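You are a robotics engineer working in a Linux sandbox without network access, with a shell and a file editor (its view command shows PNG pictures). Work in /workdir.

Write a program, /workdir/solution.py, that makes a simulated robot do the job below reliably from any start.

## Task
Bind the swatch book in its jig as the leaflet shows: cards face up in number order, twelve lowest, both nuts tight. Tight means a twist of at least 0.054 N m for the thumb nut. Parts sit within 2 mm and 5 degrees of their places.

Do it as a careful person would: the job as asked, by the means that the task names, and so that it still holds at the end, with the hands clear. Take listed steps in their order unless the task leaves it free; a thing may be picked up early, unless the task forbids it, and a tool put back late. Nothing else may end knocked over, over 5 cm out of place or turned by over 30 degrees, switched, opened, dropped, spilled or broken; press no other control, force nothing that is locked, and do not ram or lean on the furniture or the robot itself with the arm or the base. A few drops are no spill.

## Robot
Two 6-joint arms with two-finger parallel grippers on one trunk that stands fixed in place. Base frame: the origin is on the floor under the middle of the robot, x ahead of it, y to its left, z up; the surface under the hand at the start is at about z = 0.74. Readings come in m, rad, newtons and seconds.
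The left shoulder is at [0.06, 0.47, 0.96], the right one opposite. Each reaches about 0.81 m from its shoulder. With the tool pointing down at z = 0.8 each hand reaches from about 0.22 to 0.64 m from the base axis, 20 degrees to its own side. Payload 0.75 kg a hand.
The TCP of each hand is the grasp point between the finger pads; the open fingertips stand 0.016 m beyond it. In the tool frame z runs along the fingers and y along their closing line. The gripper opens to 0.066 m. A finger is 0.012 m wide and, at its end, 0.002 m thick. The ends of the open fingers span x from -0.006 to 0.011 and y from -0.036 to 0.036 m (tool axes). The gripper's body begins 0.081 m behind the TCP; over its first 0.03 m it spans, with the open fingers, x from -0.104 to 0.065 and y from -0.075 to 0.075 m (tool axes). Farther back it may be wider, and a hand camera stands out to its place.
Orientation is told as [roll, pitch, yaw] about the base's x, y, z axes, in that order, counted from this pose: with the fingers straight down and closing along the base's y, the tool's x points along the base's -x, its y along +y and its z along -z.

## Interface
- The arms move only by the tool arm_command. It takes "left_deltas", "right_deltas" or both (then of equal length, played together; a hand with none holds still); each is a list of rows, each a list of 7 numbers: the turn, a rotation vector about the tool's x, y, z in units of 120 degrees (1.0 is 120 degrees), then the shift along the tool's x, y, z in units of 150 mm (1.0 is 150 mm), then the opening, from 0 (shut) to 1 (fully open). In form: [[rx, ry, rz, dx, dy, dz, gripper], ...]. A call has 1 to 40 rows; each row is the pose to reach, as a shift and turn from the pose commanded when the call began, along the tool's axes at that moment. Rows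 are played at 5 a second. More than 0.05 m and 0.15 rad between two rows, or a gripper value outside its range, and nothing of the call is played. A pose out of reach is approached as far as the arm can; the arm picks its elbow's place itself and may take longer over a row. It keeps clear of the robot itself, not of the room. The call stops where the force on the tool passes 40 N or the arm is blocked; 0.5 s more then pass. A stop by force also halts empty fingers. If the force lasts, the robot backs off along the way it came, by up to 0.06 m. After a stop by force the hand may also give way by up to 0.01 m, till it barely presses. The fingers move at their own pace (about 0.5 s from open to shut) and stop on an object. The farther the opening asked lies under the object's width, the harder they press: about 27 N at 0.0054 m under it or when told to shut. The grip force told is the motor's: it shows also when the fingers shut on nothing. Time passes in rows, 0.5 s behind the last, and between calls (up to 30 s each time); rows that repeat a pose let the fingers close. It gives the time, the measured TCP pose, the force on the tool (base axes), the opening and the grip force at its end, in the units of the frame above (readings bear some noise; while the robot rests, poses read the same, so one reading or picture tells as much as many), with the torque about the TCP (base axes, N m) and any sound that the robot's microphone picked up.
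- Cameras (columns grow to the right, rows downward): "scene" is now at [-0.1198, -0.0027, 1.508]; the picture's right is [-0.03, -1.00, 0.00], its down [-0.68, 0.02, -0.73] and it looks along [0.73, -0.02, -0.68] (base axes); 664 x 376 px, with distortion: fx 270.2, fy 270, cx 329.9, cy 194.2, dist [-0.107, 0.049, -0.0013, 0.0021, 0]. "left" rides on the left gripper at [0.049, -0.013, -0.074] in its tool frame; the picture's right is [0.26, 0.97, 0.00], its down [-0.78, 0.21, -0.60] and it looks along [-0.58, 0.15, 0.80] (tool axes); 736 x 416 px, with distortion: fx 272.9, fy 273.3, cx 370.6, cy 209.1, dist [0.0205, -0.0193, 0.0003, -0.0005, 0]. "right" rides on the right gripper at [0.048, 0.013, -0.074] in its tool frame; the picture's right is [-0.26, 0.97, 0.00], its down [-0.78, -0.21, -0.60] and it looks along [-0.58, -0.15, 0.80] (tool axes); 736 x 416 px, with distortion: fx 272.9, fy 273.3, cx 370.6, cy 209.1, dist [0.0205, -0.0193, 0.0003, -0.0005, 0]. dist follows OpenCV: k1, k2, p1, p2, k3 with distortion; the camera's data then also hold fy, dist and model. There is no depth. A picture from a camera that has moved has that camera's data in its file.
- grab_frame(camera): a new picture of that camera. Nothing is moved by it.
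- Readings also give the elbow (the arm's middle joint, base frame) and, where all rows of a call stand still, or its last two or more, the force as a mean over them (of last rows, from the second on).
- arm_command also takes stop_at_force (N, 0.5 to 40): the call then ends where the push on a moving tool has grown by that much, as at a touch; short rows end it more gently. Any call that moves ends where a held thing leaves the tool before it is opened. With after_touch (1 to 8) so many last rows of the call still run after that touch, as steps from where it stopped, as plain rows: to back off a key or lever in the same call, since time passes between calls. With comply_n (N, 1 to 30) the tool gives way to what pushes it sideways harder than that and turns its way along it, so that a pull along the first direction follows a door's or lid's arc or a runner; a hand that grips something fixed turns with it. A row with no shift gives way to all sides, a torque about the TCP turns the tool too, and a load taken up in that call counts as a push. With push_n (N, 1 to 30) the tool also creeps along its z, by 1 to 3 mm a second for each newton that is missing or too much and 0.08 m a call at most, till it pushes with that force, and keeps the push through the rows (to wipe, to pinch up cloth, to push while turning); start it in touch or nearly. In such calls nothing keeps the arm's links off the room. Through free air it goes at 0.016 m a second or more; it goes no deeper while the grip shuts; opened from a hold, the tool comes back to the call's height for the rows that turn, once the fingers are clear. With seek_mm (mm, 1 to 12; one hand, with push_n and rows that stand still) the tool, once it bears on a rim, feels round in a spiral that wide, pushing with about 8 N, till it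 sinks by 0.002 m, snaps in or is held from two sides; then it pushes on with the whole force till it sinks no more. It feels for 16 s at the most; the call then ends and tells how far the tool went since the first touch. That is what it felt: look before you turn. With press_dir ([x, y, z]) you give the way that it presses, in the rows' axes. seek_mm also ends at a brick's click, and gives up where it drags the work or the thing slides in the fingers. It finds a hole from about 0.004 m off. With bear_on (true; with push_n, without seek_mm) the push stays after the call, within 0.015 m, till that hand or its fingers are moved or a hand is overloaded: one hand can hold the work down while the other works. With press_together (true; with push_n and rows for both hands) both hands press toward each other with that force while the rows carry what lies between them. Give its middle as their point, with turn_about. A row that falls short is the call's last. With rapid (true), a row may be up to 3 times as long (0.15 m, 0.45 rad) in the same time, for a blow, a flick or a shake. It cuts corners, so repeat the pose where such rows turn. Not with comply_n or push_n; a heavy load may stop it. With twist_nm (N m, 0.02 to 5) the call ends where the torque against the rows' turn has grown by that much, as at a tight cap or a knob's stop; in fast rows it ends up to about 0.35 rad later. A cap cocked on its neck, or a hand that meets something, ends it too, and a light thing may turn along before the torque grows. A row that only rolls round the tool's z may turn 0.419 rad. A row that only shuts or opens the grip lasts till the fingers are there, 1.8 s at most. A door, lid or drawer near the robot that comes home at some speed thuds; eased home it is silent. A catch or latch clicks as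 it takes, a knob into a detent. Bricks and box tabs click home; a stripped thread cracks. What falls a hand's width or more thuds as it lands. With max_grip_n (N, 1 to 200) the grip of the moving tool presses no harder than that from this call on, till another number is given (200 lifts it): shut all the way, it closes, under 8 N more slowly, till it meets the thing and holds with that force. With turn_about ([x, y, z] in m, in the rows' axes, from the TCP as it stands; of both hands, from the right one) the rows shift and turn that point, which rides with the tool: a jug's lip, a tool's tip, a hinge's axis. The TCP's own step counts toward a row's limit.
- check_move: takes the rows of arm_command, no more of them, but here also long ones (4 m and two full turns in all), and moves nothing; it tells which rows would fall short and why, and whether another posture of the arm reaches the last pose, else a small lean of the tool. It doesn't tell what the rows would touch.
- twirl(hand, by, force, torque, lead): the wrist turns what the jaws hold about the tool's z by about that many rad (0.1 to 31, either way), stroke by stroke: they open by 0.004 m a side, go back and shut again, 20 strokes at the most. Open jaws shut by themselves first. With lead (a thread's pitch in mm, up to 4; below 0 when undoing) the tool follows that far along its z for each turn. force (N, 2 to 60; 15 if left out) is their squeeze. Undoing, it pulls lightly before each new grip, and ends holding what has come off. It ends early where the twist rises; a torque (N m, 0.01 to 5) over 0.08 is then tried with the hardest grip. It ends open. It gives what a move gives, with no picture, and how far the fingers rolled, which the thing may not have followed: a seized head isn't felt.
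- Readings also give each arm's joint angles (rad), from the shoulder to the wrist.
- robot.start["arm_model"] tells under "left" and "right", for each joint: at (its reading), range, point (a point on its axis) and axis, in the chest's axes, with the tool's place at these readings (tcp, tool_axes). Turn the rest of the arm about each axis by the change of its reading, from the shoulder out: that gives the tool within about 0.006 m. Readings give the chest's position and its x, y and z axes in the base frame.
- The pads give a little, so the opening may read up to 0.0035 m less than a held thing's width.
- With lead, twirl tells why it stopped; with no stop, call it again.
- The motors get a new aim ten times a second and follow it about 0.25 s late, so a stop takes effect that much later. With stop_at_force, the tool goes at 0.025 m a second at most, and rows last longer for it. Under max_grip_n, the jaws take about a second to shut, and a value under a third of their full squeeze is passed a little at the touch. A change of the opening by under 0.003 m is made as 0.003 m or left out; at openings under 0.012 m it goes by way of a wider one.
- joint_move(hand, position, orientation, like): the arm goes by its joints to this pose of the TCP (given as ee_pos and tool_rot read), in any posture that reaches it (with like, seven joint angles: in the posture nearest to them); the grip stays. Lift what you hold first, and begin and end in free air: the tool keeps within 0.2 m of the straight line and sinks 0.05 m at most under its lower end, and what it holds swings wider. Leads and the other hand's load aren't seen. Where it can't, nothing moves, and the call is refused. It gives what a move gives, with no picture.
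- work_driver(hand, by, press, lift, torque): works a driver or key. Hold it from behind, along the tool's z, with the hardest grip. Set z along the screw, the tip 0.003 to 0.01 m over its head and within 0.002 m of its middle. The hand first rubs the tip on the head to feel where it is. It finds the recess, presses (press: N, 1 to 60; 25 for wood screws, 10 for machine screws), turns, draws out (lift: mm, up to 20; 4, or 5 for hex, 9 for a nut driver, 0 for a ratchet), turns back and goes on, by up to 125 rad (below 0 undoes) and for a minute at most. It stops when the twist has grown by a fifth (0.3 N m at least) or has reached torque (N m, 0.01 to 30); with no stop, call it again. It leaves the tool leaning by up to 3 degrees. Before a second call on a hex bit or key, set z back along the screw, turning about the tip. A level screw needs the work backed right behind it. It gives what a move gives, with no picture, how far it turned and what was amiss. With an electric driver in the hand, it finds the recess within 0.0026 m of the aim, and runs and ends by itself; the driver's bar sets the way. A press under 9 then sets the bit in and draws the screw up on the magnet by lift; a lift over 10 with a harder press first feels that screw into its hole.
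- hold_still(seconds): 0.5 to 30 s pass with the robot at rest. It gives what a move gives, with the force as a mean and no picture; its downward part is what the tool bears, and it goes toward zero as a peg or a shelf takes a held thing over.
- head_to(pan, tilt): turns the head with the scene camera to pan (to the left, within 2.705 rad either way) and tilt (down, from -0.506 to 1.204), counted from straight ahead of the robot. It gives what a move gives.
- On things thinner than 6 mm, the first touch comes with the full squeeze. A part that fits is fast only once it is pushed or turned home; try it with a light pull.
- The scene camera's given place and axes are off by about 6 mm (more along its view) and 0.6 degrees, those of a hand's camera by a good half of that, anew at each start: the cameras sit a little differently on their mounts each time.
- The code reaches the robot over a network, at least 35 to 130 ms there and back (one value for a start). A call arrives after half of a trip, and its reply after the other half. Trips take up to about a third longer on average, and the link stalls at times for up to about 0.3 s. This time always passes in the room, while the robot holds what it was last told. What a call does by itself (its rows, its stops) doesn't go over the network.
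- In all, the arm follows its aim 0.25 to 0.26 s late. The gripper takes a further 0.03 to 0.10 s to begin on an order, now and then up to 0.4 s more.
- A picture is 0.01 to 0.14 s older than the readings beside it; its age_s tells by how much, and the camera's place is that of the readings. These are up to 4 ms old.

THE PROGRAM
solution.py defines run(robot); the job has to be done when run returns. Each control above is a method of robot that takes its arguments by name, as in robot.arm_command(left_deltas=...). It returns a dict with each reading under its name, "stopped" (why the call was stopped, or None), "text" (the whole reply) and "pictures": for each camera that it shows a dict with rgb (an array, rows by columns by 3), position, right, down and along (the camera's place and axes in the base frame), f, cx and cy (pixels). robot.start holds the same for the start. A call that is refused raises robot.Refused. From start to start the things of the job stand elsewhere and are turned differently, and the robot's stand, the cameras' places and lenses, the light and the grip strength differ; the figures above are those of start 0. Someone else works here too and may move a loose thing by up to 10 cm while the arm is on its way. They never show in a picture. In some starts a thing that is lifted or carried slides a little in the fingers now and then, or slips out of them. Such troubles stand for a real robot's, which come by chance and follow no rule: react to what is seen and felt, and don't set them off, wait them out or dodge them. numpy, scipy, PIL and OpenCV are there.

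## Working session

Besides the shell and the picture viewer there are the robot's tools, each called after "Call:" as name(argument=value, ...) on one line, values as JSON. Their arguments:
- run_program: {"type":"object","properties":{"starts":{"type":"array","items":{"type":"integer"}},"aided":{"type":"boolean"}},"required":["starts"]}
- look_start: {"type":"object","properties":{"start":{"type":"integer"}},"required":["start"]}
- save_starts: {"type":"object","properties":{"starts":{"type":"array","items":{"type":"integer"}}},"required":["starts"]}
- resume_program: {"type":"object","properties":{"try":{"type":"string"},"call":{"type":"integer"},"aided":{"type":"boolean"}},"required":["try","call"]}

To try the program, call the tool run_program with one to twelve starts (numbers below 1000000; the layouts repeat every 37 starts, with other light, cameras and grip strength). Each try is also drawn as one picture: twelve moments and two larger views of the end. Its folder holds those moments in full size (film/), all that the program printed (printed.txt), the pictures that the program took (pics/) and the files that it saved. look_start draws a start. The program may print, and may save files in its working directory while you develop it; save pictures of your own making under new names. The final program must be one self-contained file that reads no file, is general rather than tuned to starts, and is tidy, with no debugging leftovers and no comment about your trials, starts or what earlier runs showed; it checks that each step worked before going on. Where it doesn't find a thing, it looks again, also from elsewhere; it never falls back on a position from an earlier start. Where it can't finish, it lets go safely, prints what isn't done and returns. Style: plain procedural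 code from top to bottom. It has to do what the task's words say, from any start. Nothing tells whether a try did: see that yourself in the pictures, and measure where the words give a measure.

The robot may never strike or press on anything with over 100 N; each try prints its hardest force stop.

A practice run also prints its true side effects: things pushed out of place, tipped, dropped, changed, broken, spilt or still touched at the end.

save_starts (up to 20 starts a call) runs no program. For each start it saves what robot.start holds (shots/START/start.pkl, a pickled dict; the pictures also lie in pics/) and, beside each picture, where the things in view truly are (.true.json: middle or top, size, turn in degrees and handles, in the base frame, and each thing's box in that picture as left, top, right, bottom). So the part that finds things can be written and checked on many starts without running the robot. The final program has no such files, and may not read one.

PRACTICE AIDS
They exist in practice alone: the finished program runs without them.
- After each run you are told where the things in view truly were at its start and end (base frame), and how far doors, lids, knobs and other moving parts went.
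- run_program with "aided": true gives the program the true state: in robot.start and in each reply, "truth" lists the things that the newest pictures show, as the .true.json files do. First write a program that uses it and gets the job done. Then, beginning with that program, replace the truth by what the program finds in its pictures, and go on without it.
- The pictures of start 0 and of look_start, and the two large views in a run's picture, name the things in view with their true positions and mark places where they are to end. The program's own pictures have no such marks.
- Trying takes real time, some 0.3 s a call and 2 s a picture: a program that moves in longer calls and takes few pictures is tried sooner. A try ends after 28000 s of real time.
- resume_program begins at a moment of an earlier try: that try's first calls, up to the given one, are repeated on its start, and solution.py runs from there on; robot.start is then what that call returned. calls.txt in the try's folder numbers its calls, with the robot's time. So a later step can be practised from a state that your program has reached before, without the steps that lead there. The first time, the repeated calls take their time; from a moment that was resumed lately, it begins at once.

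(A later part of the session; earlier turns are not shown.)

```bash
cd /workdir && cat src/a_head.py && cat src/j_job.py
```

```text
"""Bind the swatch book in its jig: back cover, cards 12 to 1, front cover, spine bar, two thumb nuts.

Lengths are in metres and poses are 4 x 4 matrices in the base frame.  A flat part's frame lies in the
middle of its upper face, with x toward the spine and z up.
"""
import contextlib
import itertools
from types import SimpleNamespace

import cv2
import numpy as np
from scipy.linalg import block_diag
from scipy.optimize import least_squares, linear_sum_assignment
from scipy.spatial.transform import Rotation

MM = 0.001
DEG = np.pi / 180
UP = np.array([0.0, 0.0, 1.0])
TABLE = 0.74


class Record(SimpleNamespace):
    """Named values; two records are equal only if they are the same."""
    __eq__, __ne__, __hash__ = object.__eq__, object.__ne__, object.__hash__


class Trouble(Exception):
    """A step cannot be finished."""


class Lost(Trouble):
    """A thing is nowhere on the table."""


class Moved(Trouble):
    """A thing was found, but not quite where the plan has it."""


MISHAPS = (Trouble, ValueError)                 # a degenerate fit or plan raises the latter


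# ---------------------------------------------------------------- geometry

inv = np.linalg.inv
norm = np.linalg.norm


def turn(vector):
    return cv2.Rodrigues(np.asarray(vector, float))[0]


def turn_vector(R):
    return Rotation.from_matrix(R).as_rotvec()


def pose(place=(0, 0, 0), R=np.eye(3)):
    T = np.eye(4)
    T[:3, :3], T[:3, 3] = R, place
    return T


def level_pose(x, y, z, yaw):
    return pose((x, y, z), turn(UP * yaw))


def shifted(T, x=0.0, y=0.0, z=0.0):
    """T moved along the base's axes."""
    return pose(T[:3, 3] + (x, y, z), T[:3, :3])


def nudged(T, step):
    """T moved by step[:3] and turned about its own origin by step[3:], both in the base's axes."""
    return pose(T[:3, 3] + step[:3], turn(step[3:6]) @ T[:3, :3])


def difference(A, B):
    """The step that nudges B into A."""
    return np.r_[A[:3, 3] - B[:3, 3], turn_vector(A[:3, :3] @ B[:3, :3].T)]


def apply(T, points):
    return np.asarray(points, float) @ T[:3, :3].T + T[:3, 3]


def unit(v):
    return v / np.maximum(norm(v, axis=-1, keepdims=True), 1e-12)


def wrap(angle):
    return (angle + np.pi) % (2 * np.pi) - np.pi


def yaw_of(T):
    return np.arctan2(T[1, 0], T[0, 0])


def tilt_of(T):
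    return np.arccos(np.clip(abs(T[2, 2]), 0, 1))


def turn_onto(a, b):
    """The shortest turn that takes direction a to direction b, as a vector."""
    axis = np.cross(a, b)
    return unit(axis) * np.arctan2(norm(axis), a @ b)


# ---------------------------------------------------------------- bringing things within reach

def rests_on(thing, host):
    x, y, z = apply(inv(host.T) @ thing.T, footprint(thing.shape) - UP * thing.shape.thick).T
    return thing is not host and np.any(inside(x, y, host.shape.box, 1 * MM) & (np.abs(z) < 2 * MM))


def shove(arm, way):
    """Move over the table against a load, leading the hand on by what that holds it back.  Gives the way made."""
    start, goal = arm.T, shifted(arm.T, *way)
    creep(arm, goal, 6 * MM, free=False)
    creep(arm, shifted(goal, *np.clip((goal - arm.T)[:2, 3], -0.02, 0.02)), 4 * MM, free=False)
    move(arm, arm.T)
    return (arm.T - start)[:2, 3]


def drag(job, thing, way, grips=None):
    """Grip the jig or a board and slide it over the table."""
    grasp = plan_grasp(job, thing, grasps(job, thing, grips=grips), [shifted(thing.T, *way)])
    if not grasp:
        raise Trouble(f"there is no way to take the {thing.name}")
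    take_hold(job, thing, grasp)
    job.homes.setdefault(thing, thing.T)
    made = shove(grasp.arm, way)
    for other in with_load(job, thing):
        other.T = shifted(other.T, *made)
    let_go(grasp.arm)


def clear_lane(job, carrier, shift):
    """Put aside the parts that lie on the table where the jig or a board is to slide."""
    for part in [job.bar, job.back] + job.nuts:
        places = [inv(shifted(carrier.T, x=x)) @ part.T for x in (shift / 3, shift)]
        if not part.placed and not board_under(job, part) \
                and any(inside(*apply(T, footprint(part.shape)).T[:2], carrier.shape.box, 12 * MM).any() for T in places):
            persist(job, part, put_aside, part, attempts=6)


def jig_draw(job):
    """How far the jig must come toward the robot for both hands to lay cards and for one to stand over the posts."""
    for draw in np.arange(0, 0.16, 0.005):
        back = shifted(job.jig.T, x=-draw) @ pose(UP * (JIG_BED + THICK))
        laying = [back @ hand_pose((20 * MM, 0, 0.06), 0, (0, np.sign(arm.shoulder[1]) * 25 * DEG, 0)) for arm in job.arms]
        turning = [back @ hand_pose(hole + UP * 0.07, 0) for hole in HOLES]
        if all(stretch(arm, hand) < REACH - 0.015 for arm, hand in zip(job.arms, laying)) \
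                and all(min(stretch(arm, hand) for arm in job.arms) < REACH - 0.012 for hand in turning):
            break
    return draw


def draw_jig(job):
    """Clear the way and draw the jig within reach of both hands; a little at a time by its ends, while it is very far off."""
    jig = job.jig
    if jig_draw(job) > 8 * MM:
        clear_lane(job, jig, -jig_draw(job))
        locate(job, jig)
        is_near = plan_grasp(job, jig, grasps(job, jig), [jig.T])
        for grips in [jig.shape.grips] if is_near else JIG_ENDS:
            drag(job, jig, (-jig_draw(job) if is_near else -30 * MM, 0), grips)
            locate(job, jig)
        if jig_draw(job) > 15 * MM:
            raise Moved("the jig has not come far enough")


def best_shift(job, board, part):
    """How far a board should slide away from the robot, or toward it, for a sheet on it to be in easy reach."""
    load = {thing: thing.T for thing in with_load(job, board)}
    costs = {}
    for shift in np.arange(-7, 5) * 0.01:
        for thing, T in load.items():
            thing.T = shifted(T, x=shift)
        grasp = plan_grasp(job, part, grasps(job, part), seats(job, part))
        costs[shift] = (grasp.total if grasp else 99) + abs(shift) / 0.02 + 2 * (shift != 0)
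    for thing, T in load.items():
        thing.T = T
    shift = min(costs, key=costs.get)
    shift += 8 * MM * np.sign(shift)
    return shift if shift and plan_grasp(job, board, grasps(job, board), [shifted(board.T, x=shift)]) else 0.0


def shift_board(job, board, shift):
    clear_lane(job, board, shift)
    locate_board(job, board)
    drag(job, board, (shift, 0))
    locate_board(job, board)


def push_back(job, thing):
    """Return the jig or a board to the place from which it was drawn."""
    for _ in range(3):
        way = (job.homes[thing] - thing.T)[:2, 3]
        if abs(way[0]) < 20 * MM or (thing is job.jig and way[0] < 0):
            return
        if thing is job.jig:
            locate_book(job)
            push = plan_grasp(job, thing, grasps(job, thing, grips=JIG_PUSHES), [shifted(thing.T, x=way[0])])
            if not push:
                raise Trouble("there is no way to push the jig back")
            reach_for(job, thing, push)
            made = shove(push.arm, (way[0] + 4 * MM, 0))
            for other in book_of(job):
                other.T = shifted(other.T, *made - (4 * MM, 0))
            move(push.arm, shifted(push.arm.T, x=-10 * MM), aloft(shifted(push.arm.T, x=-10 * MM)), step=10 * MM)
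            locate_book(job)
        else:
            locate_board(job, thing)
            drag(job, thing, (job.homes[thing] - thing.T)[:2, 3])


# ---------------------------------------------------------------- the job

def make_job(robot):
    job = Record(
        arms=[make_arm(robot, side) for side in ("left", "right")], homes={}, misses=[],
        cards=[make_thing(f"card {number}", CARD, number) for number in range(12, 0, -1)],
        back=make_thing("back cover", BACK), front=make_thing("front cover", FRONT), bar=make_thing("spine bar", BAR),
        nuts=[make_thing(f"{which} nut", NUT) for which in ("first", "second")],
        jig=make_thing("jig", JIG), leaflet=make_thing("leaflet", LEAFLET),
        boards=[make_thing("left board", board_shape(RAILS)), make_thing("right board", board_shape(SHORT_RAILS))])
    job.parts = [job.back] + job.cards + [job.front, job.bar] + job.nuts
    job.things = job.parts + job.boards + [job.jig, job.leaflet]
    return job


def board_pose(cards):
    """The pose of a board, from those of its cards that lie on one grid."""
    def on_grid(anchor):
        places = [inv(anchor) @ T for T in cards]
        return np.array([T[:2, 3] for T in places if abs(yaw_of(T)) < 3 * DEG
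                         and np.abs(wrap(T[:2, 3] / SLOTS * 2 * np.pi) * SLOTS / (2 * np.pi)).max() < 7 * MM])

    anchor = max(cards, key=lambda T: len(on_grid(T)))
    middle = (on_grid(anchor).min(0) + on_grid(anchor).max(0)) / 2
    return level_pose(*apply(anchor, (*middle, 0))[:2], BOARD_TOP, np.median([yaw_of(T) for T in cards]))


def find_things(job):
    """Calibrate the arms on the cards and find all the other things."""
    places = survey(job.arms)
    for card in job.cards:
        card.T = places.get(card.number)
    ys = np.sort([T[1, 3] for T in places.values()])
    gap = np.diff(ys).argmax()
    for board, side in zip(job.boards, (1, -1)):
        board.T = board_pose([T for T in places.values() if side * (T[1, 3] - ys[gap:gap + 2].mean()) > 0])
    left, right = (board.T for board in job.boards)
    job.jig.T = level_pose(*(left + right)[:2, 3] / 2, TABLE + JIG_BASE, yaw_of(left + right))
    locate(job, job.jig)
    job.leaflet.T = level_pose(job.jig.T[0, 3] + 0.19, job.jig.T[1, 3], TABLE, np.pi / 2)
    search(job, [thing for thing in job.things if thing.T is None], job.boards[1].T[:3, 3])


def fetch(job, part):
    """Pick a part up so that the hand can put it into the book.  Gives the grasp."""
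    for other in job.parts:
        if not other.placed and rests_on(other, part):
            persist(job, other, put_aside, other, attempts=6)
    if part.shape in (LYING_NUT, STANDING_BAR):
        put_aside(job, part)
        raise Moved(f"the {part.name} has been laid on its face")
    goals, leans = seats(job, part), [0.0] if part.shape is NUT else LEANS
    grasp, board = plan_grasp(job, part, grasps(job, part, leans), goals), board_under(job, part)
    if part.shape in (CARD, FRONT) and board and (not grasp or grasp.total > 5) and (shift := best_shift(job, board, part)):
        shift_board(job, board, shift)
        raise Moved(f"the {part.name} has been brought within reach")
    if not grasp or (part.shape is NUT and likelihood(job, part, NUT, part.T) < 0.9):
        put_aside(job, part, goals, leans)
        raise Moved(f"the {part.name} has been laid ready")
    pick(job, part, grasp)
    return grasp


def fit_part(job, part):
    if not part.placed and not is_entered(job, part):
        grasp = fetch(job, part)
        if part.shape is NUT:
            start_nut(job, grasp.arm)
        else:
            insert(job, grasp.arm, grasp.goal)
    if part.shape is NUT:
        tighten(job, part)
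    elif part is not job.back:
        press_home(job, part)
    part.T, part.placed = level_pose(*part.T[:3, 3], yaw_of(part.T)), True


def withdraw(job):
    free_hands(job)
    for arm in job.arms:
        park(arm)


def run(robot):
    job, done = make_job(robot), 0
    try:
        persist(job, None, find_things, attempts=2)
        persist(job, job.jig, draw_jig, attempts=8)
        for part in job.parts:
            persist(job, part, fit_part, part)
            done += 1
            if part.shape in (BAR, NUT):
                persist(job, job.jig, square_book, part, attempts=3)
        for thing in job.homes:
            persist(job, thing, push_back, thing, attempts=3)
        persist(job, None, withdraw, attempts=3)
        print("The swatch book is bound.")
    except MISHAPS as trouble:
        print(f"Stopped: {trouble}.  Not done:", ", ".join(part.name for part in job.parts[done:]) or "tidying up")
        with contextlib.suppress(*MISHAPS):
            persist(job, None, withdraw, attempts=3)
```

```bash
cd /workdir && cat src/i_book.py
```

```text
# ---------------------------------------------------------------- stacking the book

def stack_height(job):
    return sum(thing.shape.thick for thing in job.things if thing.placed and thing.shape in (CARD, FRONT, BAR))


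def free_posts(job):
    return HOLES[sum(nut.placed for nut in job.nuts):]


def seats(job, part):
    """The poses in which a part has its place in the book; for a nut, on the tip of a free post."""
    if part is job.back:
        return [job.jig.T @ pose(UP * (JIG_BED + THICK))]
    if part in job.nuts:
        place = free_posts(job)[0] + UP * (POST_HEIGHT + NUT_HEIGHT)
    else:
        place = HOLES.mean(0) - part.shape.marks.mean(0) + UP * (stack_height(job) + part.shape.thick)
    return [job.back.T @ pose(place) @ turned for turned in part.shape.turns]


def is_seated(job, part, tolerance=2 * MM):
    corners = corners_of(part.shape)
    misses = [apply(part.T, corners) - apply(seat, corners) for seat in seats(job, part)]
    return any(np.abs(miss[:, 2]).max() < tolerance and np.abs(miss).max() < 9 * MM for miss in misses)


def is_entered(job, part):
    """Has the part gone into the jig's pocket, or onto the posts?"""
    if part is job.back:
        return is_seated(job, part, 2.5 * MM) and tilt_of(part.T) < 1.2 * DEG
    if part.shape in (LYING_NUT, STANDING_BAR):
        return False
    holes = apply(inv(job.back.T) @ part.T, part.shape.marks - UP * part.shape.thick)
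    return norm(holes[:, None, :2] - free_posts(job)[:, :2], axis=2).min(1).max() < 3.5 * MM \
        and holes[:, 2].max() < POST_HEIGHT + (3 if part.shape is NUT else -1.2) * MM


def play_in_hole(view, hole):
    """How far a post stands from the middle of its hole in the bar, going by the dark gap at its foot."""
    out = ring_edge(np.zeros(3), 1.0, 32)[:, :3]
    out = out[out @ unit((view.T[:3, 3] - hole) * (1, 1, 0)) > -0.2]
    offsets = footprint(Record(box=rectangle(0, 0, 1.6, 1.6)), 0.2 * MM)
    offsets = offsets[norm(offsets, axis=1) < 0.85 * MM]
    post, gap = (sample(channel(view, "dark"), project(view, hole + offsets[:, None] + out * (POST_RADIUS + step)))
                 for step in (-0.3 * MM, 0.3 * MM))
    return offsets[(gap - post).mean(1).argmax()]


def sight_posts(job, view):
    """Measure where the free posts stand, and tell if they are there."""
    for nut in job.nuts:
        if nut.placed:
            mask_out(view, apply(nut.T, corners_of(NUT)), 3)
    posts, before = free_posts(job), job.back.T
    shape = (barred_posts_shape if job.bar.placed else posts_shape)(posts, stack_height(job))
    doubt = np.r_[[4 * MM] * 2, (0.1 if job.bar.placed else 1) * MM, [0.2 * DEG] * 2, 1.5 * DEG]
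    fits = [fit_edges([view], shape, shifted(before, x * MM, y * MM), doubt, True)
            for x, y in ((0, 0), (4, 0), (-4, 0), (0, 4), (0, -4))]
    fit = max(fits, key=lambda fit: fit.support * min(1.0, fit.seen / 0.6) - off_by(fit.T, before, posts) / 0.1)
    if fit.support < 0.65 or fit.seen < 0.55:
        return False
    move_along(book_of(job), before, fit.T)
    job.back.T = level_pose(*fit.T[:3, 3], yaw_of(fit.T))
    if job.bar.placed:
        job.back.T[:3, 3] += play_in_hole(view, apply(fit.T, posts[0] + UP * stack_height(job)))
    return True


def take_aim(job, arm, hand):
    """Look at the held part and at what it goes into, from beside and above the hand's pose at the entry."""
    part, hand = arm.held, shifted(hand, z=22 * MM)
    target = apply(job.jig.T, (JIG_STRIPE[0], 0, 0)) if part is job.back else \
        apply(job.back.T, free_posts(job).mean(0) + UP * POST_HEIGHT)
    local = apply(inv(hand), target)
    aside = np.sign((arm.shoulder - target) @ hand[:3, 1]) * (arm.grasp.width / 2 + 30 * MM + 8 * MM * (part is job.back))
    for side in (1, 1.3, -1):
        step = hand[:3, :2] @ (local[0] - 30 * MM, local[1] + side * aside)
        travel(job, arm, shifted(hand, *step - hand[:3, 2] * step[2] / hand[2, 2]))
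        view = fit_in_hand(job, arm)
        if sight(job, view, job.jig) if part is job.back else sight_posts(job, view):
            return
    raise Trouble("the jig is not where it was")


def line_up(arm, hand, points, tolerance):
    """Come down to just over a pose, with some points of the held part exactly over their places."""
    move(arm, shifted(hand, z=22 * MM), step=0.015)
    creep(arm, shifted(hand, z=13 * MM))
    creep(arm, shifted(hand, z=7 * MM))
    settle(arm, shifted(hand, z=3 * MM), tolerance, points, 10)


def insert(job, arm, which):
    """Lower the held part into the jig's pocket or onto the posts."""
    part = arm.held
    marks, entry = part.shape.marks, JIG_WALLS - JIG_BED if part is job.back else POST_HEIGHT - stack_height(job)
    for _ in range(4):
        take_aim(job, arm, shifted(seats(job, part)[which], z=entry) @ inv(arm.in_hand))
        seat = seats(job, part)[which]
        mouth = shifted(seat, z=entry)
        hand = within_reach(arm, mouth @ inv(arm.in_hand), apply(mouth, marks.mean(0) - UP * part.shape.thick))
        line_up(arm, hand, apply(arm.in_hand, marks), 1.2 * MM if part is job.back else 0.7 * MM)
        lower(arm, shifted(hand, z=-4.5 * MM), 1.2 * MM)
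        fit_in_hand(job, arm)
        if apply(arm.T @ arm.in_hand, marks)[:, 2].max() < mouth[2, 3] - 2 * MM:
            break
        creep(arm, shifted(hand, z=15 * MM), 5 * MM, free=False)
    else:
        raise Trouble(f"the {part.name} does not go into its place")
    room = apply(hand, finger_points(arm.opening))[:, 2].min() - (seat[2, 3] - part.shape.thick + 1 * MM)
    lower(arm, shifted(hand, z=-min(entry, room)), 4 * MM)
    let_go(arm, max(35 * MM, 10 * MM - arm.grasp.depth))
    part.T = seat
    if not sight(job, view_of(job, arm, part), part) or not is_entered(job, part):
        raise Trouble(f"the {part.name} does not lie in its place")


def press_home(job, part):
    """Press a part down with the shut fingers if it has stuck on the posts."""
    touches = [grip(0 if part is job.bar else 30, 0, yaw, 0, (-1,), room=0) for yaw in (0, 180, 90, 270)]
    for _ in range(2):
        touch = None if is_seated(job, part) else plan_grasp(job, part, grasps(job, part, grips=touches), [part.T])
        if touch:
            reach_for(job, part, touch)
            arm, seat = touch.arm, min(seats(job, part), key=lambda seat: off_by(seat, part.T, HOLES))
            lower(arm, shifted(arm.T, z=(seat @ touch.hand)[2, 3] - 2.5 * MM - arm.T[2, 3]))
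            let_go(arm)
            part.T = seat
            if not sight(job, view_of(job, arm, part), part):
                raise Trouble(f"the {part.name} does not lie in its place")
    if not is_seated(job, part, 4 * MM):
        raise Trouble(f"the {part.name} does not go down the posts")


# ---------------------------------------------------------------- the nuts

PITCH = 0.8 * MM
THREAD_RUN = 5 * MM                             # from where a nut takes on its post down to the bar
STROKE = 160 * DEG                              # of the wrist, to either side
NUT_OPENING = 2 * NUT_RADIUS + 12 * MM
TIGHT = 0.065                                   # N m beyond the wrist's own friction


def seated_height(job):
    return job.back.T[2, 3] + stack_height(job) + NUT_HEIGHT


def upright_hand(arm, point, rolled):
    """The hand pointing straight down and rolled so far, with its fingertips about a point of a nut's axis."""
    return hand_pose(point, facing_yaw(arm, point) - rolled) @ pose(TIP - NUT_AXIS)


def comes_along(job, arm):
    """Pull lightly on the held nut, and tell by two pictures if the book follows it."""
    before, start, in_hand = fit_in_hand(job, arm), arm.T, arm.in_hand
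    for _ in range(3):
        if arm.T[2, 3] < start[2, 3] + 2.5 * MM:
            creep(arm, shifted(start, z=3.5 * MM), 1.2 * MM, free=False)
    after = fit_in_hand(job, arm)
    face = footprint(Record(box=rectangle(40, 0, 56, 60)), 1 * MM) + UP * (stack_height(job) - BAR_THICK / 2)
    was, now = (project(view, apply(job.back.T, face[None])) for view in (before, after))
    seen = unhidden(before, was) & unhidden(after, was) & unhidden(after, now)
    old, new = sample(channel(before, "colour"), was), channel(after, "colour")
    followed, stayed = (norm(sample(new, pixels) - old, axis=2)[seen].sum() for pixels in (was, now))
    return followed < stayed or arm.in_hand[2, 3] > in_hand[2, 3] + 2 * MM


def start_nut(job, arm):
    """Press the held nut onto its post with a short turn.  Until it holds there, try again a little to the sides."""
    nut = arm.held

    def on_tip(offset):
        middle = apply(seats(job, nut)[0], offset - UP * NUT_HEIGHT / 2)
        over_book = wrap(facing_yaw(arm, middle) - yaw_of(job.back.T) - np.pi)
        hand = upright_hand(arm, middle, np.clip(over_book - 0.4, -STROKE, STROKE - 0.8))
        held = apply(arm.in_hand, -UP * NUT_HEIGHT / 2)
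        return shifted(hand, *middle - apply(hand, held)), held

    near, far = (ring_edge(np.zeros(3), radius * MM, count)[:, :3] for radius, count in ((1.2, 5), (2.2, 6)))
    for offset in [np.zeros(3), *near[::-1], *far]:
        take_aim(job, arm, on_tip(offset)[0])
        hand, held = on_tip(offset)
        if norm((held - NUT_AXIS)[:2]) > 4 * MM or tilt_of(arm.in_hand) > 6 * DEG:
            raise Trouble(f"the {nut.name} sits askew in the fingers")
        line_up(arm, hand, held, 0.5 * MM)
        creep(arm, shifted(hand, z=-4 * MM), 1.2 * MM, free=False)
        move(arm, shifted(arm.T, z=-1.5 * MM))
        roll(arm, 0.8, held)
        pressed = arm.T
        if comes_along(job, arm):
            creep(arm, shifted(pressed, z=-1 * MM), 1.2 * MM, free=False)
            let_go(arm, 22 * MM)
            nut.T[2, 3] = seated_height(job) + THREAD_RUN
            return
        creep(arm, shifted(arm.T, z=10 * MM), 5 * MM, free=False)
    raise Trouble(f"the {nut.name} does not take on its post")


def sight_nut(job, arm, nut):
    """Measure a nut on its post from close above, starting from several guesses, as it hardly shows against the bar."""
    view, guesses = hand_view(arm), ring_edge(np.zeros(3), 4 * MM, 6)[:, :3]
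    fits = [fit_thing(job, [view], nut, nut.T, LEVEL, True)]
    if fits[0].score < FOUND:
        fits = ranked(fits + [fit_thing(job, [view], nut, shifted(nut.T, *guess), LEVEL, True) for guess in guesses])
    if fits[0].score < 0.6 or norm(fits[0].T[:2, 3] - nut.T[:2, 3]) > 8 * MM:
        nut.placed = False
        raise Trouble(f"the {nut.name} is not on its post")
    accept(nut, fits[0])


def grip_nut(job, arm, nut, level):
    """Roll the open hand back about a nut on its post, and grip that with the fingertips at a level."""
    roll_back(arm, -STROKE)
    sight_nut(job, arm, nut)
    hand = upright_hand(arm, np.r_[nut.T[:2, 3], level], -STROKE)
    if off_by(hand, arm.T, NUT_AXIS, (1, 1, 0.5)) > 0.8 * MM:
        settle(arm, hand, 0.7 * MM, NUT_AXIS, 8)
        relax(arm)
    set_grip(arm, 0)
    if not is_gripping(arm, 2 * NUT_RADIUS):
        raise Trouble(f"the fingers have missed the {nut.name}")


def turn_nut(arm, nut, seated, twists):
    """Turn a gripped nut by one stroke, in shorter steps as it nears its seat, and add the twists felt to the list.

    Tells if it has become tight.
    """
    first, to_go = len(twists), (nut.T[2, 3] - seated) / PITCH * 2 * np.pi
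    angle = np.clip(to_go + 6, 2.5, 2 * STROKE)
    while angle > 0.05:
        idle = np.median(twists[:max(first, len(twists) - 4)])
        step = min(angle, 0.2 if max(twists[-2:]) > idle + 0.05 and to_go < 15 else max(0.8, to_go - 12))
        twists.append(roll(arm, step))
        angle, to_go, nut.T = angle - step, to_go - step, shifted(nut.T, z=-PITCH * step / (2 * np.pi))
        if len(twists) >= first + 4 and np.mean(twists[-4:]) > idle + TIGHT:
            return True
    return False


def tighten(job, nut):
    """Run a nut down its post, stroke by stroke, until two grips in a row have felt it tight."""
    place, seated = nut.T[:3, 3].copy(), seated_height(job)
    arm = min(job.arms, key=lambda arm: stretch(arm, upright_hand(arm, place, 0)))
    nut.T, nut.placed = level_pose(*place, 0), True
    if norm(apply(arm.T, NUT_AXIS) - place) > 0.03:
        choose_opening(arm, NUT_OPENING)
    arm.grip = NUT_OPENING
    travel(job, arm, upright_hand(arm, place + UP * 15 * MM, -STROKE))
    twists, tight = [roll(arm, 0.4) for _ in range(6)], 0
    learn_rest(arm, 1.0)
    for _ in range(20):
        grip_nut(job, arm, nut, max(nut.T[2, 3] - 7.5 * MM, seated - 6 * MM))
        tight = (tight + 1) * turn_nut(arm, nut, seated, twists)
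        nut.T[:2, 3] = apply(arm.T, NUT_AXIS)[:2]
        set_grip(arm, NUT_OPENING)
        if tight == 2:
            break
    else:
        raise Trouble(f"the {nut.name} does not become tight")
    move_along([thing for thing in book_of(job) if thing is not nut], pose(place), pose(nut.T[:3, 3]))
    nut.T[2, 3] = seated
    let_go(arm)


# ---------------------------------------------------------------- squaring the book

COVER_SEAT = TABLE + JIG_BASE + JIG_BED + 40.5 * MM     # the height of the front cover's face


def rides_up(cover):
    """Does the book rest on a wall of the jig's pocket, going by its front cover's pose?"""
    return apply(cover, corners_of(FRONT))[:, 2].max() > COVER_SEAT + 4 * MM


def step_to_seat(job):
    """Look at the book from two sides.  Gives the step that nudges it down into the middle of the jig's pocket."""
    cover, point, views, steps = job.front, job.front.T[:3, 3], [], []
    arm = nearer_arm(job, point)
    for swing in (-80 * DEG, 80 * DEG):
        travel(job, arm, view_pose(arm, point - UP * 0.03, facing_yaw(arm, point) + swing, 0.22))
        views.append(view_of(job, arm, cover))
    fit = fit_thing(job, views, cover, cover.T, LOOSE, True)
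    if fit.score > FOUND:
        cover.T = fit.T if rides_up(fit.T) else level_pose(*fit.T[:2, 3], COVER_SEAT, yaw_of(fit.T))
    for view in views:
        if sight(job, view, cover) and sight(job, view, job.jig):
            steps.append(difference(level_pose(*job.jig.T[:2, 3], COVER_SEAT, yaw_of(job.jig.T)), cover.T))
    if not steps:
        raise Trouble("the book is not where it was")
    return np.mean(steps, 0)


def shift_book(job, step):
    """Squeeze the sheets flush and nudge the book by a step.  If it has ridden up, it is lifted off the walls for that."""
    cover = job.front
    grasp = plan_grasp(job, cover, grasps(job, cover, grips=BOOK_GRIPS), [nudged(cover.T, step)])
    if not grasp:
        raise Trouble("there is no way to take the book")
    take_hold(job, cover, grasp)
    seat, lifted = nudged(cover.T, step), rides_up(cover.T)
    settle(grasp.arm, shifted(seat @ grasp.hand, z=7 * MM * lifted), 0.5 * MM, tries=5)
    if lifted:
        lower(grasp.arm, seat @ grasp.hand, 1.2 * MM)
    move_along(book_of(job)[1:], cover.T, seat)
    cover.T = level_pose(*seat[:2, 3], COVER_SEAT, yaw_of(seat))
    let_go(grasp.arm, grasp.rise + 10 * MM)


def square_book(job, last):
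    """See that the book lies on the jig's bed.  Before and after the nuts it is centred; before them, squeezed in any case."""
    for count in range(6):
        step = step_to_seat(job)
        centred = off_by(nudged(job.front.T, step), job.front.T, [np.zeros(3), HOLES.mean(0)]) < 1.25 * MM
        if not rides_up(job.front.T) and (count or last is not job.bar) and (centred or count > 2 or last is job.nuts[0]):
            return
        shift_book(job, step)
    raise Trouble("the book does not go down into the jig")
```

```bash
cd /workdir && cat src/g_plan.py && cat src/h_hand.py
```

```text
# ---------------------------------------------------------------- planning grasps

# Points on one finger (y from its inner face) and on the gripper's body, in the tool frame.
FINGER_SECTIONS = ((15.5, (-1, 3.5, 8.3), 2.3), (10, (-3, 3.5, 9.5), 4.8), (2, (-6, 2, 11), 8), (-8, (-9.5, 2, 13), 12),
                   (-20, (-14, -4, 6, 16), 17), (-35, (-19, -7, 6, 19), 24), (-50, (-24, -8, 10, 30), 30))
FINGER_POINTS = np.array([(x, y, z) for z, xs, out in FINGER_SECTIONS for x in xs for y in (0, out / 2, out)]) * MM
BODY_POINTS = np.array([(x, y, z) for x in (-104, -70, -35, 0, 35, 65) for y in range(-75, 76, 25) for z in (-81, -111)]
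                       + [(x, y, -68) for x in (35, 50, 65) for y in (-30, 0, 30)]) * MM
HOVER = 30 * MM                                 # of the fingertips over a thing, for a last look
LEANS = np.arange(-50, 51, 5) * DEG


def ground(job, points, margin=0.0, without=()):
    """The height of whatever stands on the table at or within a margin of the points."""
    heights, flat = np.full(points.shape[:-1], TABLE), points[..., :2].reshape(-1, 2)
    for thing in job.things:
        if thing.T is None or thing in without \
                or norm(np.clip(thing.T[:2, 3], flat.min(0), flat.max(0)) - thing.T[:2, 3]) > thing.shape.radius + margin:
            continue
        into = inv(thing.T[:2, :2]).T
        for z, box in thing.shape.tops:
            origin = apply(thing.T, UP * z)
            local = (points[..., :2] - origin[:2]) @ into
            top = origin[2] + local @ thing.T[2, :2]
            heights = np.where(inside(local[..., 0], local[..., 1], box, margin), np.maximum(heights, top), heights)
    return heights


def footprint(shape, spacing=4 * MM):
    """Points all over a part's face."""
    xs, ys = (np.linspace(*ends, int(np.ptp(ends) / spacing) + 1) for ends in shape.box.reshape(2, 2))
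    return np.array([(x, y, 0.0) for x in xs for y in ys])


def finger_points(opening):
    return np.vstack([(FINGER_POINTS + (0, opening / 2, 0)) * (1, side, 1) for side in (1, -1)])


def finger_tips(hand, opening):
    return apply(hand, TIP + np.outer((0.5, -0.5), (0, opening, 0)))


def is_clear(job, points, margin, without=()):
    return np.all(points[:, 2] > ground(job, points, margin, without) - 0.6 * MM)


def headroom(job, arm, T, margin):
    """How far a hand at T would have to rise for itself and its load to clear what stands within a margin."""
    load = apply(arm.in_hand, footprint(arm.held.shape, 10 * MM) - UP * arm.held.shape.thick)
    points = apply(T, np.vstack([load, finger_points(arm.opening), BODY_POINTS]))
    return (ground(job, points, margin, [job.leaflet]) - points[:, 2]).max()


def crowding(job, thing, hand, width, opening):
    """A cost that grows as the fingers near other things or places where they missed; endless if the hand would hit."""
    stack, tips = book_of(job)[1:] * thing.placed, finger_tips(hand, opening)
    spread, shut = (apply(hand, finger_points(gap)) for gap in (opening, width))
    if is_clear(job, apply(hand, BODY_POINTS) - UP * 8 * MM, 12 * MM):
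        for cost, margin in ((0.0, 5 * MM), (1.0, 3.2 * MM), (2.5, 1.9 * MM), (4.0, 0.9 * MM)):
            if is_clear(job, np.vstack([spread, shut]), margin, stack + [thing]) \
                    and is_clear(job, spread, min(margin, 2.9 * MM), stack):
                return cost + 2.0 * sum(norm(tips[:, None] - missed, axis=2).min() < 7 * MM for missed in job.misses)
    return np.inf


def strain(arm, hand, rise):
    """A cost that grows as the arm nears its limits at a pose and up to a rise above it; endless beyond them."""
    farthest = max(stretch(arm, hand), stretch(arm, shifted(hand, z=rise)))
    failures = sum(norm(wrist_centre(hand) - place) < 0.025 for place in arm.shortfalls)
    if farthest > REACH or too_near(hand) or failures > 1 or abs(rolled := roll_and_lean(arm, hand)[0]) > 165 * DEG:
        return np.inf
    away, sense = wrist_centre(hand) - arm.shoulder, np.sign(arm.axes[0, 2])
    q = joints_for(arm, hand, np.r_[sense * np.arctan2(away[1], away[0]), arm.home[1:3], 0, arm.home[4], -sense * rolled])
    if off_by(hand, true_pose(arm, q)) > 0.5 * MM or q[1] > arm.limits[1, 1] - 1.5 * DEG or q[4] < 12 * DEG \
            or abs(q[5]) > 168 * DEG:
        return np.inf
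    return max(0.0, farthest - REACH + 0.025) / 0.012 + max(0.0, 30 * DEG - q[4]) / (10 * DEG) + (rolled / np.pi) ** 2 \
        + 5.0 * failures


def within_reach(arm, hand, pivot):
    """A hand pose, pitched a little about its closing line through a pivot if the arm is too short for it."""
    for angle in np.array([0, 3, -3, 6, -6, 9, -9]) * DEG:
        pitched = pose(pivot, turn(hand[:3, 1] * angle)) @ pose(-pivot) @ hand
        if strain(arm, pitched, 15 * MM) < np.inf:
            return pitched
    raise Trouble(f"the {arm.held.name} has shifted too far in the fingers")


def grasps(job, thing, leans=LEANS, grips=None):
    """All ways to take a thing that the arms are long enough for, in its own frame, the best first."""
    options = []
    for hold, lean in itertools.product(grips or thing.shape.grips, leans):
        across = turn(UP * hold.yaw)[:, 1]
        for rank, depth in enumerate(hold.depths):
            hand = hand_pose(hold.at + UP * (4.7 * MM * abs(np.sin(lean)) - depth), hold.yaw, across * lean)
            hand = hand @ pose(UP * hold.inset)
            if thing.shape is NUT:
                hand = hand @ pose(TIP - NUT_AXIS)
            cost = hold.cost + 0.7 * rank + (lean / (22 * DEG)) ** 2
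            options += [Record(arm=arm, hand=hand, width=hold.width, opening=hold.opening, firm=hold.firm,
                               depth=depth, rise=max(depth, 6 * MM), cost=cost, effort=None)
                        for arm in job.arms if stretch(arm, thing.T @ hand) < REACH]
    return sorted(options, key=lambda option: option.cost)


def weigh_pickup(job, thing, option):
    """Work out, once, what it costs to get the fingers to a grasp and how far they open for it."""
    if option.effort is None:
        hand, option.effort = thing.T @ option.hand, np.inf
        start = strain(option.arm, hand, option.rise + HOVER)
        for extra, opening in ((0.0, option.opening), (1.3, option.width + 6 * MM)):
            if start + extra < option.effort:
                effort = start + extra + crowding(job, thing, hand, option.width, opening)
                if effort < option.effort:
                    option.effort, option.opening = effort, opening
    return option.effort


def plan_grasp(job, thing, options, goals, landing=False):
    """The best of the grasps with which the hand also gets to one of the goals; or None.

    With landing, the thing is only set down at the goal, where the fingers need room too.
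    """
    best, least, patience = None, np.inf, 40
    for option in options:
        if option.cost >= least or not patience:
            break
        arm = option.arm
        ends = [k for k, goal in enumerate(goals) if stretch(arm, goal @ option.hand) < REACH and (landing or option.firm)]
        if not ends or option.cost + weigh_pickup(job, thing, option) >= least:
            continue
        patience -= landing
        for k in ends:
            hand = goals[k] @ option.hand
            cost = option.cost + option.effort + strain(arm, hand, 0.06)
            if cost < least and not (landing and crowding(job, thing, hand, option.width, option.opening) > 1):
                best, least = Record(**vars(option), goal=k, total=cost), cost
    return best


def free_spots(job, thing, yaw):
    """Poses at which a part would lie flat and free on the boards, on the cards or on the book's front cover."""
    shape, spots = thing.shape, []
    loose = [other for other in job.parts if not other.placed and other is not thing]
    sheets, small = ([other for other in loose if (other.shape in (CARD, FRONT)) == flat] for flat in (True, False))
    areas = [(board.T, board.shape.box - np.sign(board.shape.box) * 19 * MM) for board in job.boards]
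    areas += [(job.front.T, rectangle(22, 0, 15, 0))] * job.front.placed
    centres = np.vstack([apply(T, footprint(Record(box=box), 14 * MM)) for T, box in areas])
    face = footprint(shape, 5 * MM if shape.box is PLATE else 3 * MM)
    points = centres[:, None] + apply(level_pose(0, 0, 0, yaw), face)
    levels = ground(job, points, 7 * MM, [thing]).max(1)
    borne = ground(job, points, -1.5 * MM, [thing]) > levels[:, None] - 1 * MM
    on_cards, crowded = ((ground(job, points, margin, set(job.things) - set(others)) > TABLE).any(1)
                         for margin, others in ((12 * MM, sheets), (16 * MM, small)))
    spread = 0.4 * shape.box[1::2] + (8 * MM * (shape is BACK), 0)
    quarters = [np.all(face[:, :2] * signs > spread, axis=1) for signs in itertools.product((1, -1), repeat=2)]
    free = (levels > TABLE + 3 * MM) & ~crowded & (~on_cards | (shape is BACK))
    for centre, level, touching, covering in zip(centres[free], levels[free], borne[free], on_cards[free]):
        if all(touching[quarter].any() for quarter in quarters):
            spots.append((0.2 * covering - 0.1 * touching.mean(), level_pose(*centre[:2], level + shape.thick, yaw)))
    return spots


# ---------------------------------------------------------------- handling

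def nut_in_hand(arm, seen):
    """One picture hardly tells how far off a nut is: it has kept its height in the fingers or has slid straight down."""
    ray = seen[:3, 3] - arm.mount[:3, 3]
    level = shifted(seen, *ray * (arm.in_hand[2, 3] - seen[2, 3]) / ray[2])
    across = level[0, 3] - arm.in_hand[0, 3]
    return shifted(level, *-ray * across / ray[0]) if across > 1.3 * MM else level


def fit_in_hand(job, arm):
    """Measure how the hand holds its thing.  Gives the view, with the thing masked out."""
    view, thing = hand_view(arm), arm.held
    doubt = np.r_[3 * MM, 0.4 * MM + 0.02 * abs(arm.in_hand[0, 3]), 1.5 * MM, 1.5 * DEG, 3 * DEG, 1.5 * DEG]
    fits = [fit_thing(job, [view], thing, arm.T @ arm.in_hand, doubt, True)]
    if fits[0].score < SURE:
        slips = [pose(np.array(shift) * MM) for shift in ((5, 0, 0), (-5, 0, 0), (0, 0, 5), (0, 0, -5))]
        if thing.shape is not NUT:
            slips += [pose(TIP, turn((0, angle * DEG, 0))) @ pose(-TIP) for angle in (-24, -12, 12, 24)]
        fits[0].score += 0.06
        fits = ranked(fits + [fit_thing(job, [view], thing, arm.T @ slip @ arm.in_hand, doubt, True) for slip in slips])
    if fits[0].score < 0.62:
        raise Trouble(f"the hand does not show the {thing.name} as it should")
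    seen = inv(arm.T) @ fits[0].T
    arm.in_hand = nut_in_hand(arm, seen) if thing.shape is NUT else seen
    mask_out(view, apply(fits[0].T, corners_of(thing.shape)), 3)
    return view


def way_out(job, arm, thing):
    """The shortest slide within the arm's reach that brings a gripped thing out from under others."""
    face = apply(thing.T, footprint(thing.shape))
    below = [other for other in job.things if other.shape not in (CARD, FRONT) or other.placed or other is thing]
    for length, angle in itertools.product(np.arange(0, 60, 5) * MM, ALL_ROUND):
        slide = length * np.array([np.cos(angle), np.sin(angle), 0])
        if np.all(ground(job, face + slide, 1 * MM + 2 * MM * (length > 0), below) < face[:, 2] + 3 * MM) \
                and strain(arm, shifted(arm.T, *slide), 0.0) < np.inf:
            return slide
    return np.zeros(3)


def reach_for(job, thing, grasp):
    """Look at a thing from above its grasp, and bring the fingers down to that."""
    arm, planned, shape = grasp.arm, thing.T, thing.shape
    choose_opening(arm, grasp.opening)
    travel(job, arm, shifted(planned @ grasp.hand, z=grasp.rise + HOVER))
    if thing in job.parts:
        if not sight(job, view_of(job, arm, thing), thing):
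            raise Trouble(f"the {thing.name} is not where it was")
        tips = apply(grasp.hand, finger_points(grasp.opening)[:9])
        if thing.shape is not shape or off_by(planned, thing.T, tips) > 6 * MM:
            raise Moved(f"the {thing.name} lies a little differently")
    hand = thing.T @ grasp.hand
    creep(arm, over(hand, grasp.rise + 17 * MM), 5 * MM)
    settle(arm, over(hand, grasp.rise + 5 * MM), (1.0 if thing in job.nuts or thing.placed else 1.5) * MM)
    lower(arm, hand)


def is_gripping(arm, width):
    return -4.5 * MM < arm.opening - width < 2.5 * MM


def take_hold(job, thing, grasp):
    reach_for(job, thing, grasp)
    set_grip(grasp.arm, 0, thing.shape.force)
    if not is_gripping(grasp.arm, grasp.width):
        job.misses.append(finger_tips(thing.T @ grasp.hand, grasp.opening))
        raise Trouble(f"the fingers have missed the {thing.name}")


def lift(job, arm):
    """Raise the held thing straight up until it is clear of what is beside it."""
    creep(arm, shifted(arm.T, z=max(15 * MM, headroom(job, arm, arm.T, 3 * MM) + 6 * MM)), 5 * MM, free=False)


def pick(job, thing, grasp):
    arm = grasp.arm
    take_hold(job, thing, grasp)
    slide = way_out(job, arm, thing)
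    arm.held, arm.in_hand, arm.grasp = thing, inv(grasp.hand), grasp
    arm.in_hand[[0, 2], 3] = (inv(arm.T) @ thing.T)[[0, 2], 3]
    arm.origin, thing.T = shifted(thing.T, *slide), None
    if slide.any():
        creep(arm, shifted(arm.T, *slide[:2], 1 * MM), free=False)
    lift(job, arm)
    fit_in_hand(job, arm)


def let_go(arm, rise=35 * MM):
    """Open the fingers and draw them straight up."""
    if arm.held:
        arm.held.T, arm.held = arm.T @ arm.in_hand, None
    set_grip(arm, max(arm.grip, arm.opening + 10 * MM))
    move(arm, shifted(arm.T, z=rise), step=8 * MM)


def set_down(job, arm, spot):
    thing = arm.held
    travel(job, arm, shifted(spot @ inv(arm.in_hand), z=25 * MM))
    fit_in_hand(job, arm)
    hand = within_reach(arm, spot @ inv(arm.in_hand), spot[:3, 3])
    creep(arm, shifted(hand, z=16 * MM), 5 * MM)
    settle(arm, shifted(hand, z=8 * MM), 2 * MM)
    lower(arm, hand)
    let_go(arm)
    thing.T = level_pose(*thing.T[:2, 3], spot[2, 3], yaw_of(thing.T))
    if not sight(job, view_of(job, arm, thing), thing):
        raise Trouble(f"the {thing.name} does not lie where it was put")


def rake(job, thing):
    """Press the shut fingertips on a small part that lies too far off to be gripped, and draw it toward the robot."""
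    point, face = thing.T[:3, 3], apply(thing.T, footprint(thing.shape))
    arm = nearer_arm(job, point)
    hand = leant_into_reach(arm, hand_pose(point + UP * 2 * MM, facing_yaw(arm, point)), point)
    reach_for(job, thing, Record(arm=arm, hand=inv(thing.T) @ hand, opening=0.0, rise=6 * MM))
    way = min(([-0.08, y, 0] for y in (0, 0.035, -0.035)), key=lambda way: ground(job, face + way, 5 * MM, [thing]).max())
    pressing = shifted(arm.T, z=-9 * MM)
    move(arm, pressing, shifted(pressing, *way), step=4 * MM)
    let_go(arm)
    thing.T = shifted(thing.T, *0.8 * np.array(way))
    locate(job, thing)


def topple(job, bar):
    """Push the bar over, where it has come to stand on its edge."""
    push = plan_grasp(job, bar, grasps(job, bar), [bar.T])
    if not push:
        raise Trouble("there is no way to push the spine bar over")
    reach_for(job, bar, push)
    move(push.arm, shifted(push.arm.T, *1.8 * (bar.T[:3, 3] - apply(push.arm.T, TIP))[:2]), step=4 * MM)
    let_go(push.arm)
    locate(job, bar)


def put_aside(job, thing, goals=None, leans=LEANS):
    """Move a part to a free spot; with goals, to one from which a new grasp takes it there."""
    if thing.shape is STANDING_BAR:
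        topple(job, thing)
        raise Moved(f"the {thing.name} has been pushed over")
    yaws = [yaw_of(thing.T)] if thing in job.nuts else [yaw_of(job.jig.T), yaw_of(thing.T)]
    handy = job.jig.T[:3, 3] if job.front.placed else nearer_arm(job, thing.T[:3, 3]).shoulder * (1, 0.6, 1) + (0.28, 0, 0)
    spots = [(cost + norm(spot[:2, 3] - handy[:2]) + 0.2 * k, spot) for k, yaw in enumerate(yaws)
             for cost, spot in free_spots(job, thing, yaw)]
    tried, choice, here, options = [], None, thing.T, grasps(job, thing)
    for _, spot in sorted(spots, key=lambda spot: spot[0]):
        if any(off_by(spot, other, HOLES) < 0.035 for other in tried + [here]) or len(tried) > 15:
            continue
        tried.append(spot)
        ends = [spot @ turned for turned in thing.shape.turns]
        grasp = plan_grasp(job, thing, options, ends, landing=True)
        if not grasp and not choice and thing.shape is LYING_NUT:
            as_it_lies = plan_grasp(job, thing, options, [spot], landing=True)
            choice = as_it_lies and (as_it_lies, spot)
        if grasp:
            thing.T = spot
            onward = goals is None or plan_grasp(job, thing, grasps(job, thing, leans), goals)
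            thing.T = here
            if onward or not choice:
                choice = grasp, ends[grasp.goal]
            if onward:
                break
    if not choice and thing.shape in (BAR, NUT) and here[0, 3] > 0.5:
        rake(job, thing)
        raise Moved(f"the {thing.name} has been drawn nearer")
    if not choice:
        raise Trouble(f"there is no way to take the {thing.name}")
    pick(job, thing, choice[0])
    set_down(job, choice[0].arm, choice[1])


def put_back(job, arm):
    """Lay the held thing where it came from or, if it lay badly there, on a free spot near by."""
    spot, grasp = arm.origin, arm.grasp
    if tilt_of(spot) > 4 * DEG or spot[2, 3] > ON_RAILS + 15 * MM or arm.held.shape is NUT:
        spots = sorted((free for _, free in free_spots(job, arm.held, yaw_of(spot))), key=lambda free: off_by(free, spot))
        spot = next((free for free in spots if strain(arm, free @ grasp.hand, HOVER) < np.inf), spot)
    lift(job, arm)
    travel(job, arm, shifted(spot @ grasp.hand, z=25 * MM))
    lower(arm, shifted(spot @ grasp.hand, z=1 * MM))


def free_hands(job):
    """Put back what a hand still holds, and draw the open hands up."""
    for arm in job.arms:
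        if arm.held:
            set_grip(arm, 0, arm.held.shape.force)
            if is_gripping(arm, arm.grasp.width):
                put_back(job, arm)
        if arm.grip == 0 or apply(arm.T, TIP)[2] < FREE_AIR - 10 * MM:
            let_go(arm)


def persist(job, thing, step, *arguments, attempts=10):
    """Try a step with a thing until it works.  After a mishap the hands are freed and the thing is looked for."""
    upset, losses = False, 0
    for attempts_left in reversed(range(attempts)):
        try:
            if upset:
                recover(job, thing)
            return step(job, *arguments)
        except MISHAPS as trouble:
            losses += isinstance(trouble, Lost)
            if not attempts_left or losses == 2:
                raise
            upset = not isinstance(trouble, Moved)
            if upset:
                print(f"{trouble}; trying again")


def recover(job, thing):
    free_hands(job)
    if thing is job.jig or thing in job.parts:
        locate_book(job)
    if thing in job.parts and not thing.placed:
        locate_board(job, min(job.boards, key=lambda board: off_by(board.T, thing.T)))
        locate(job, thing)
```

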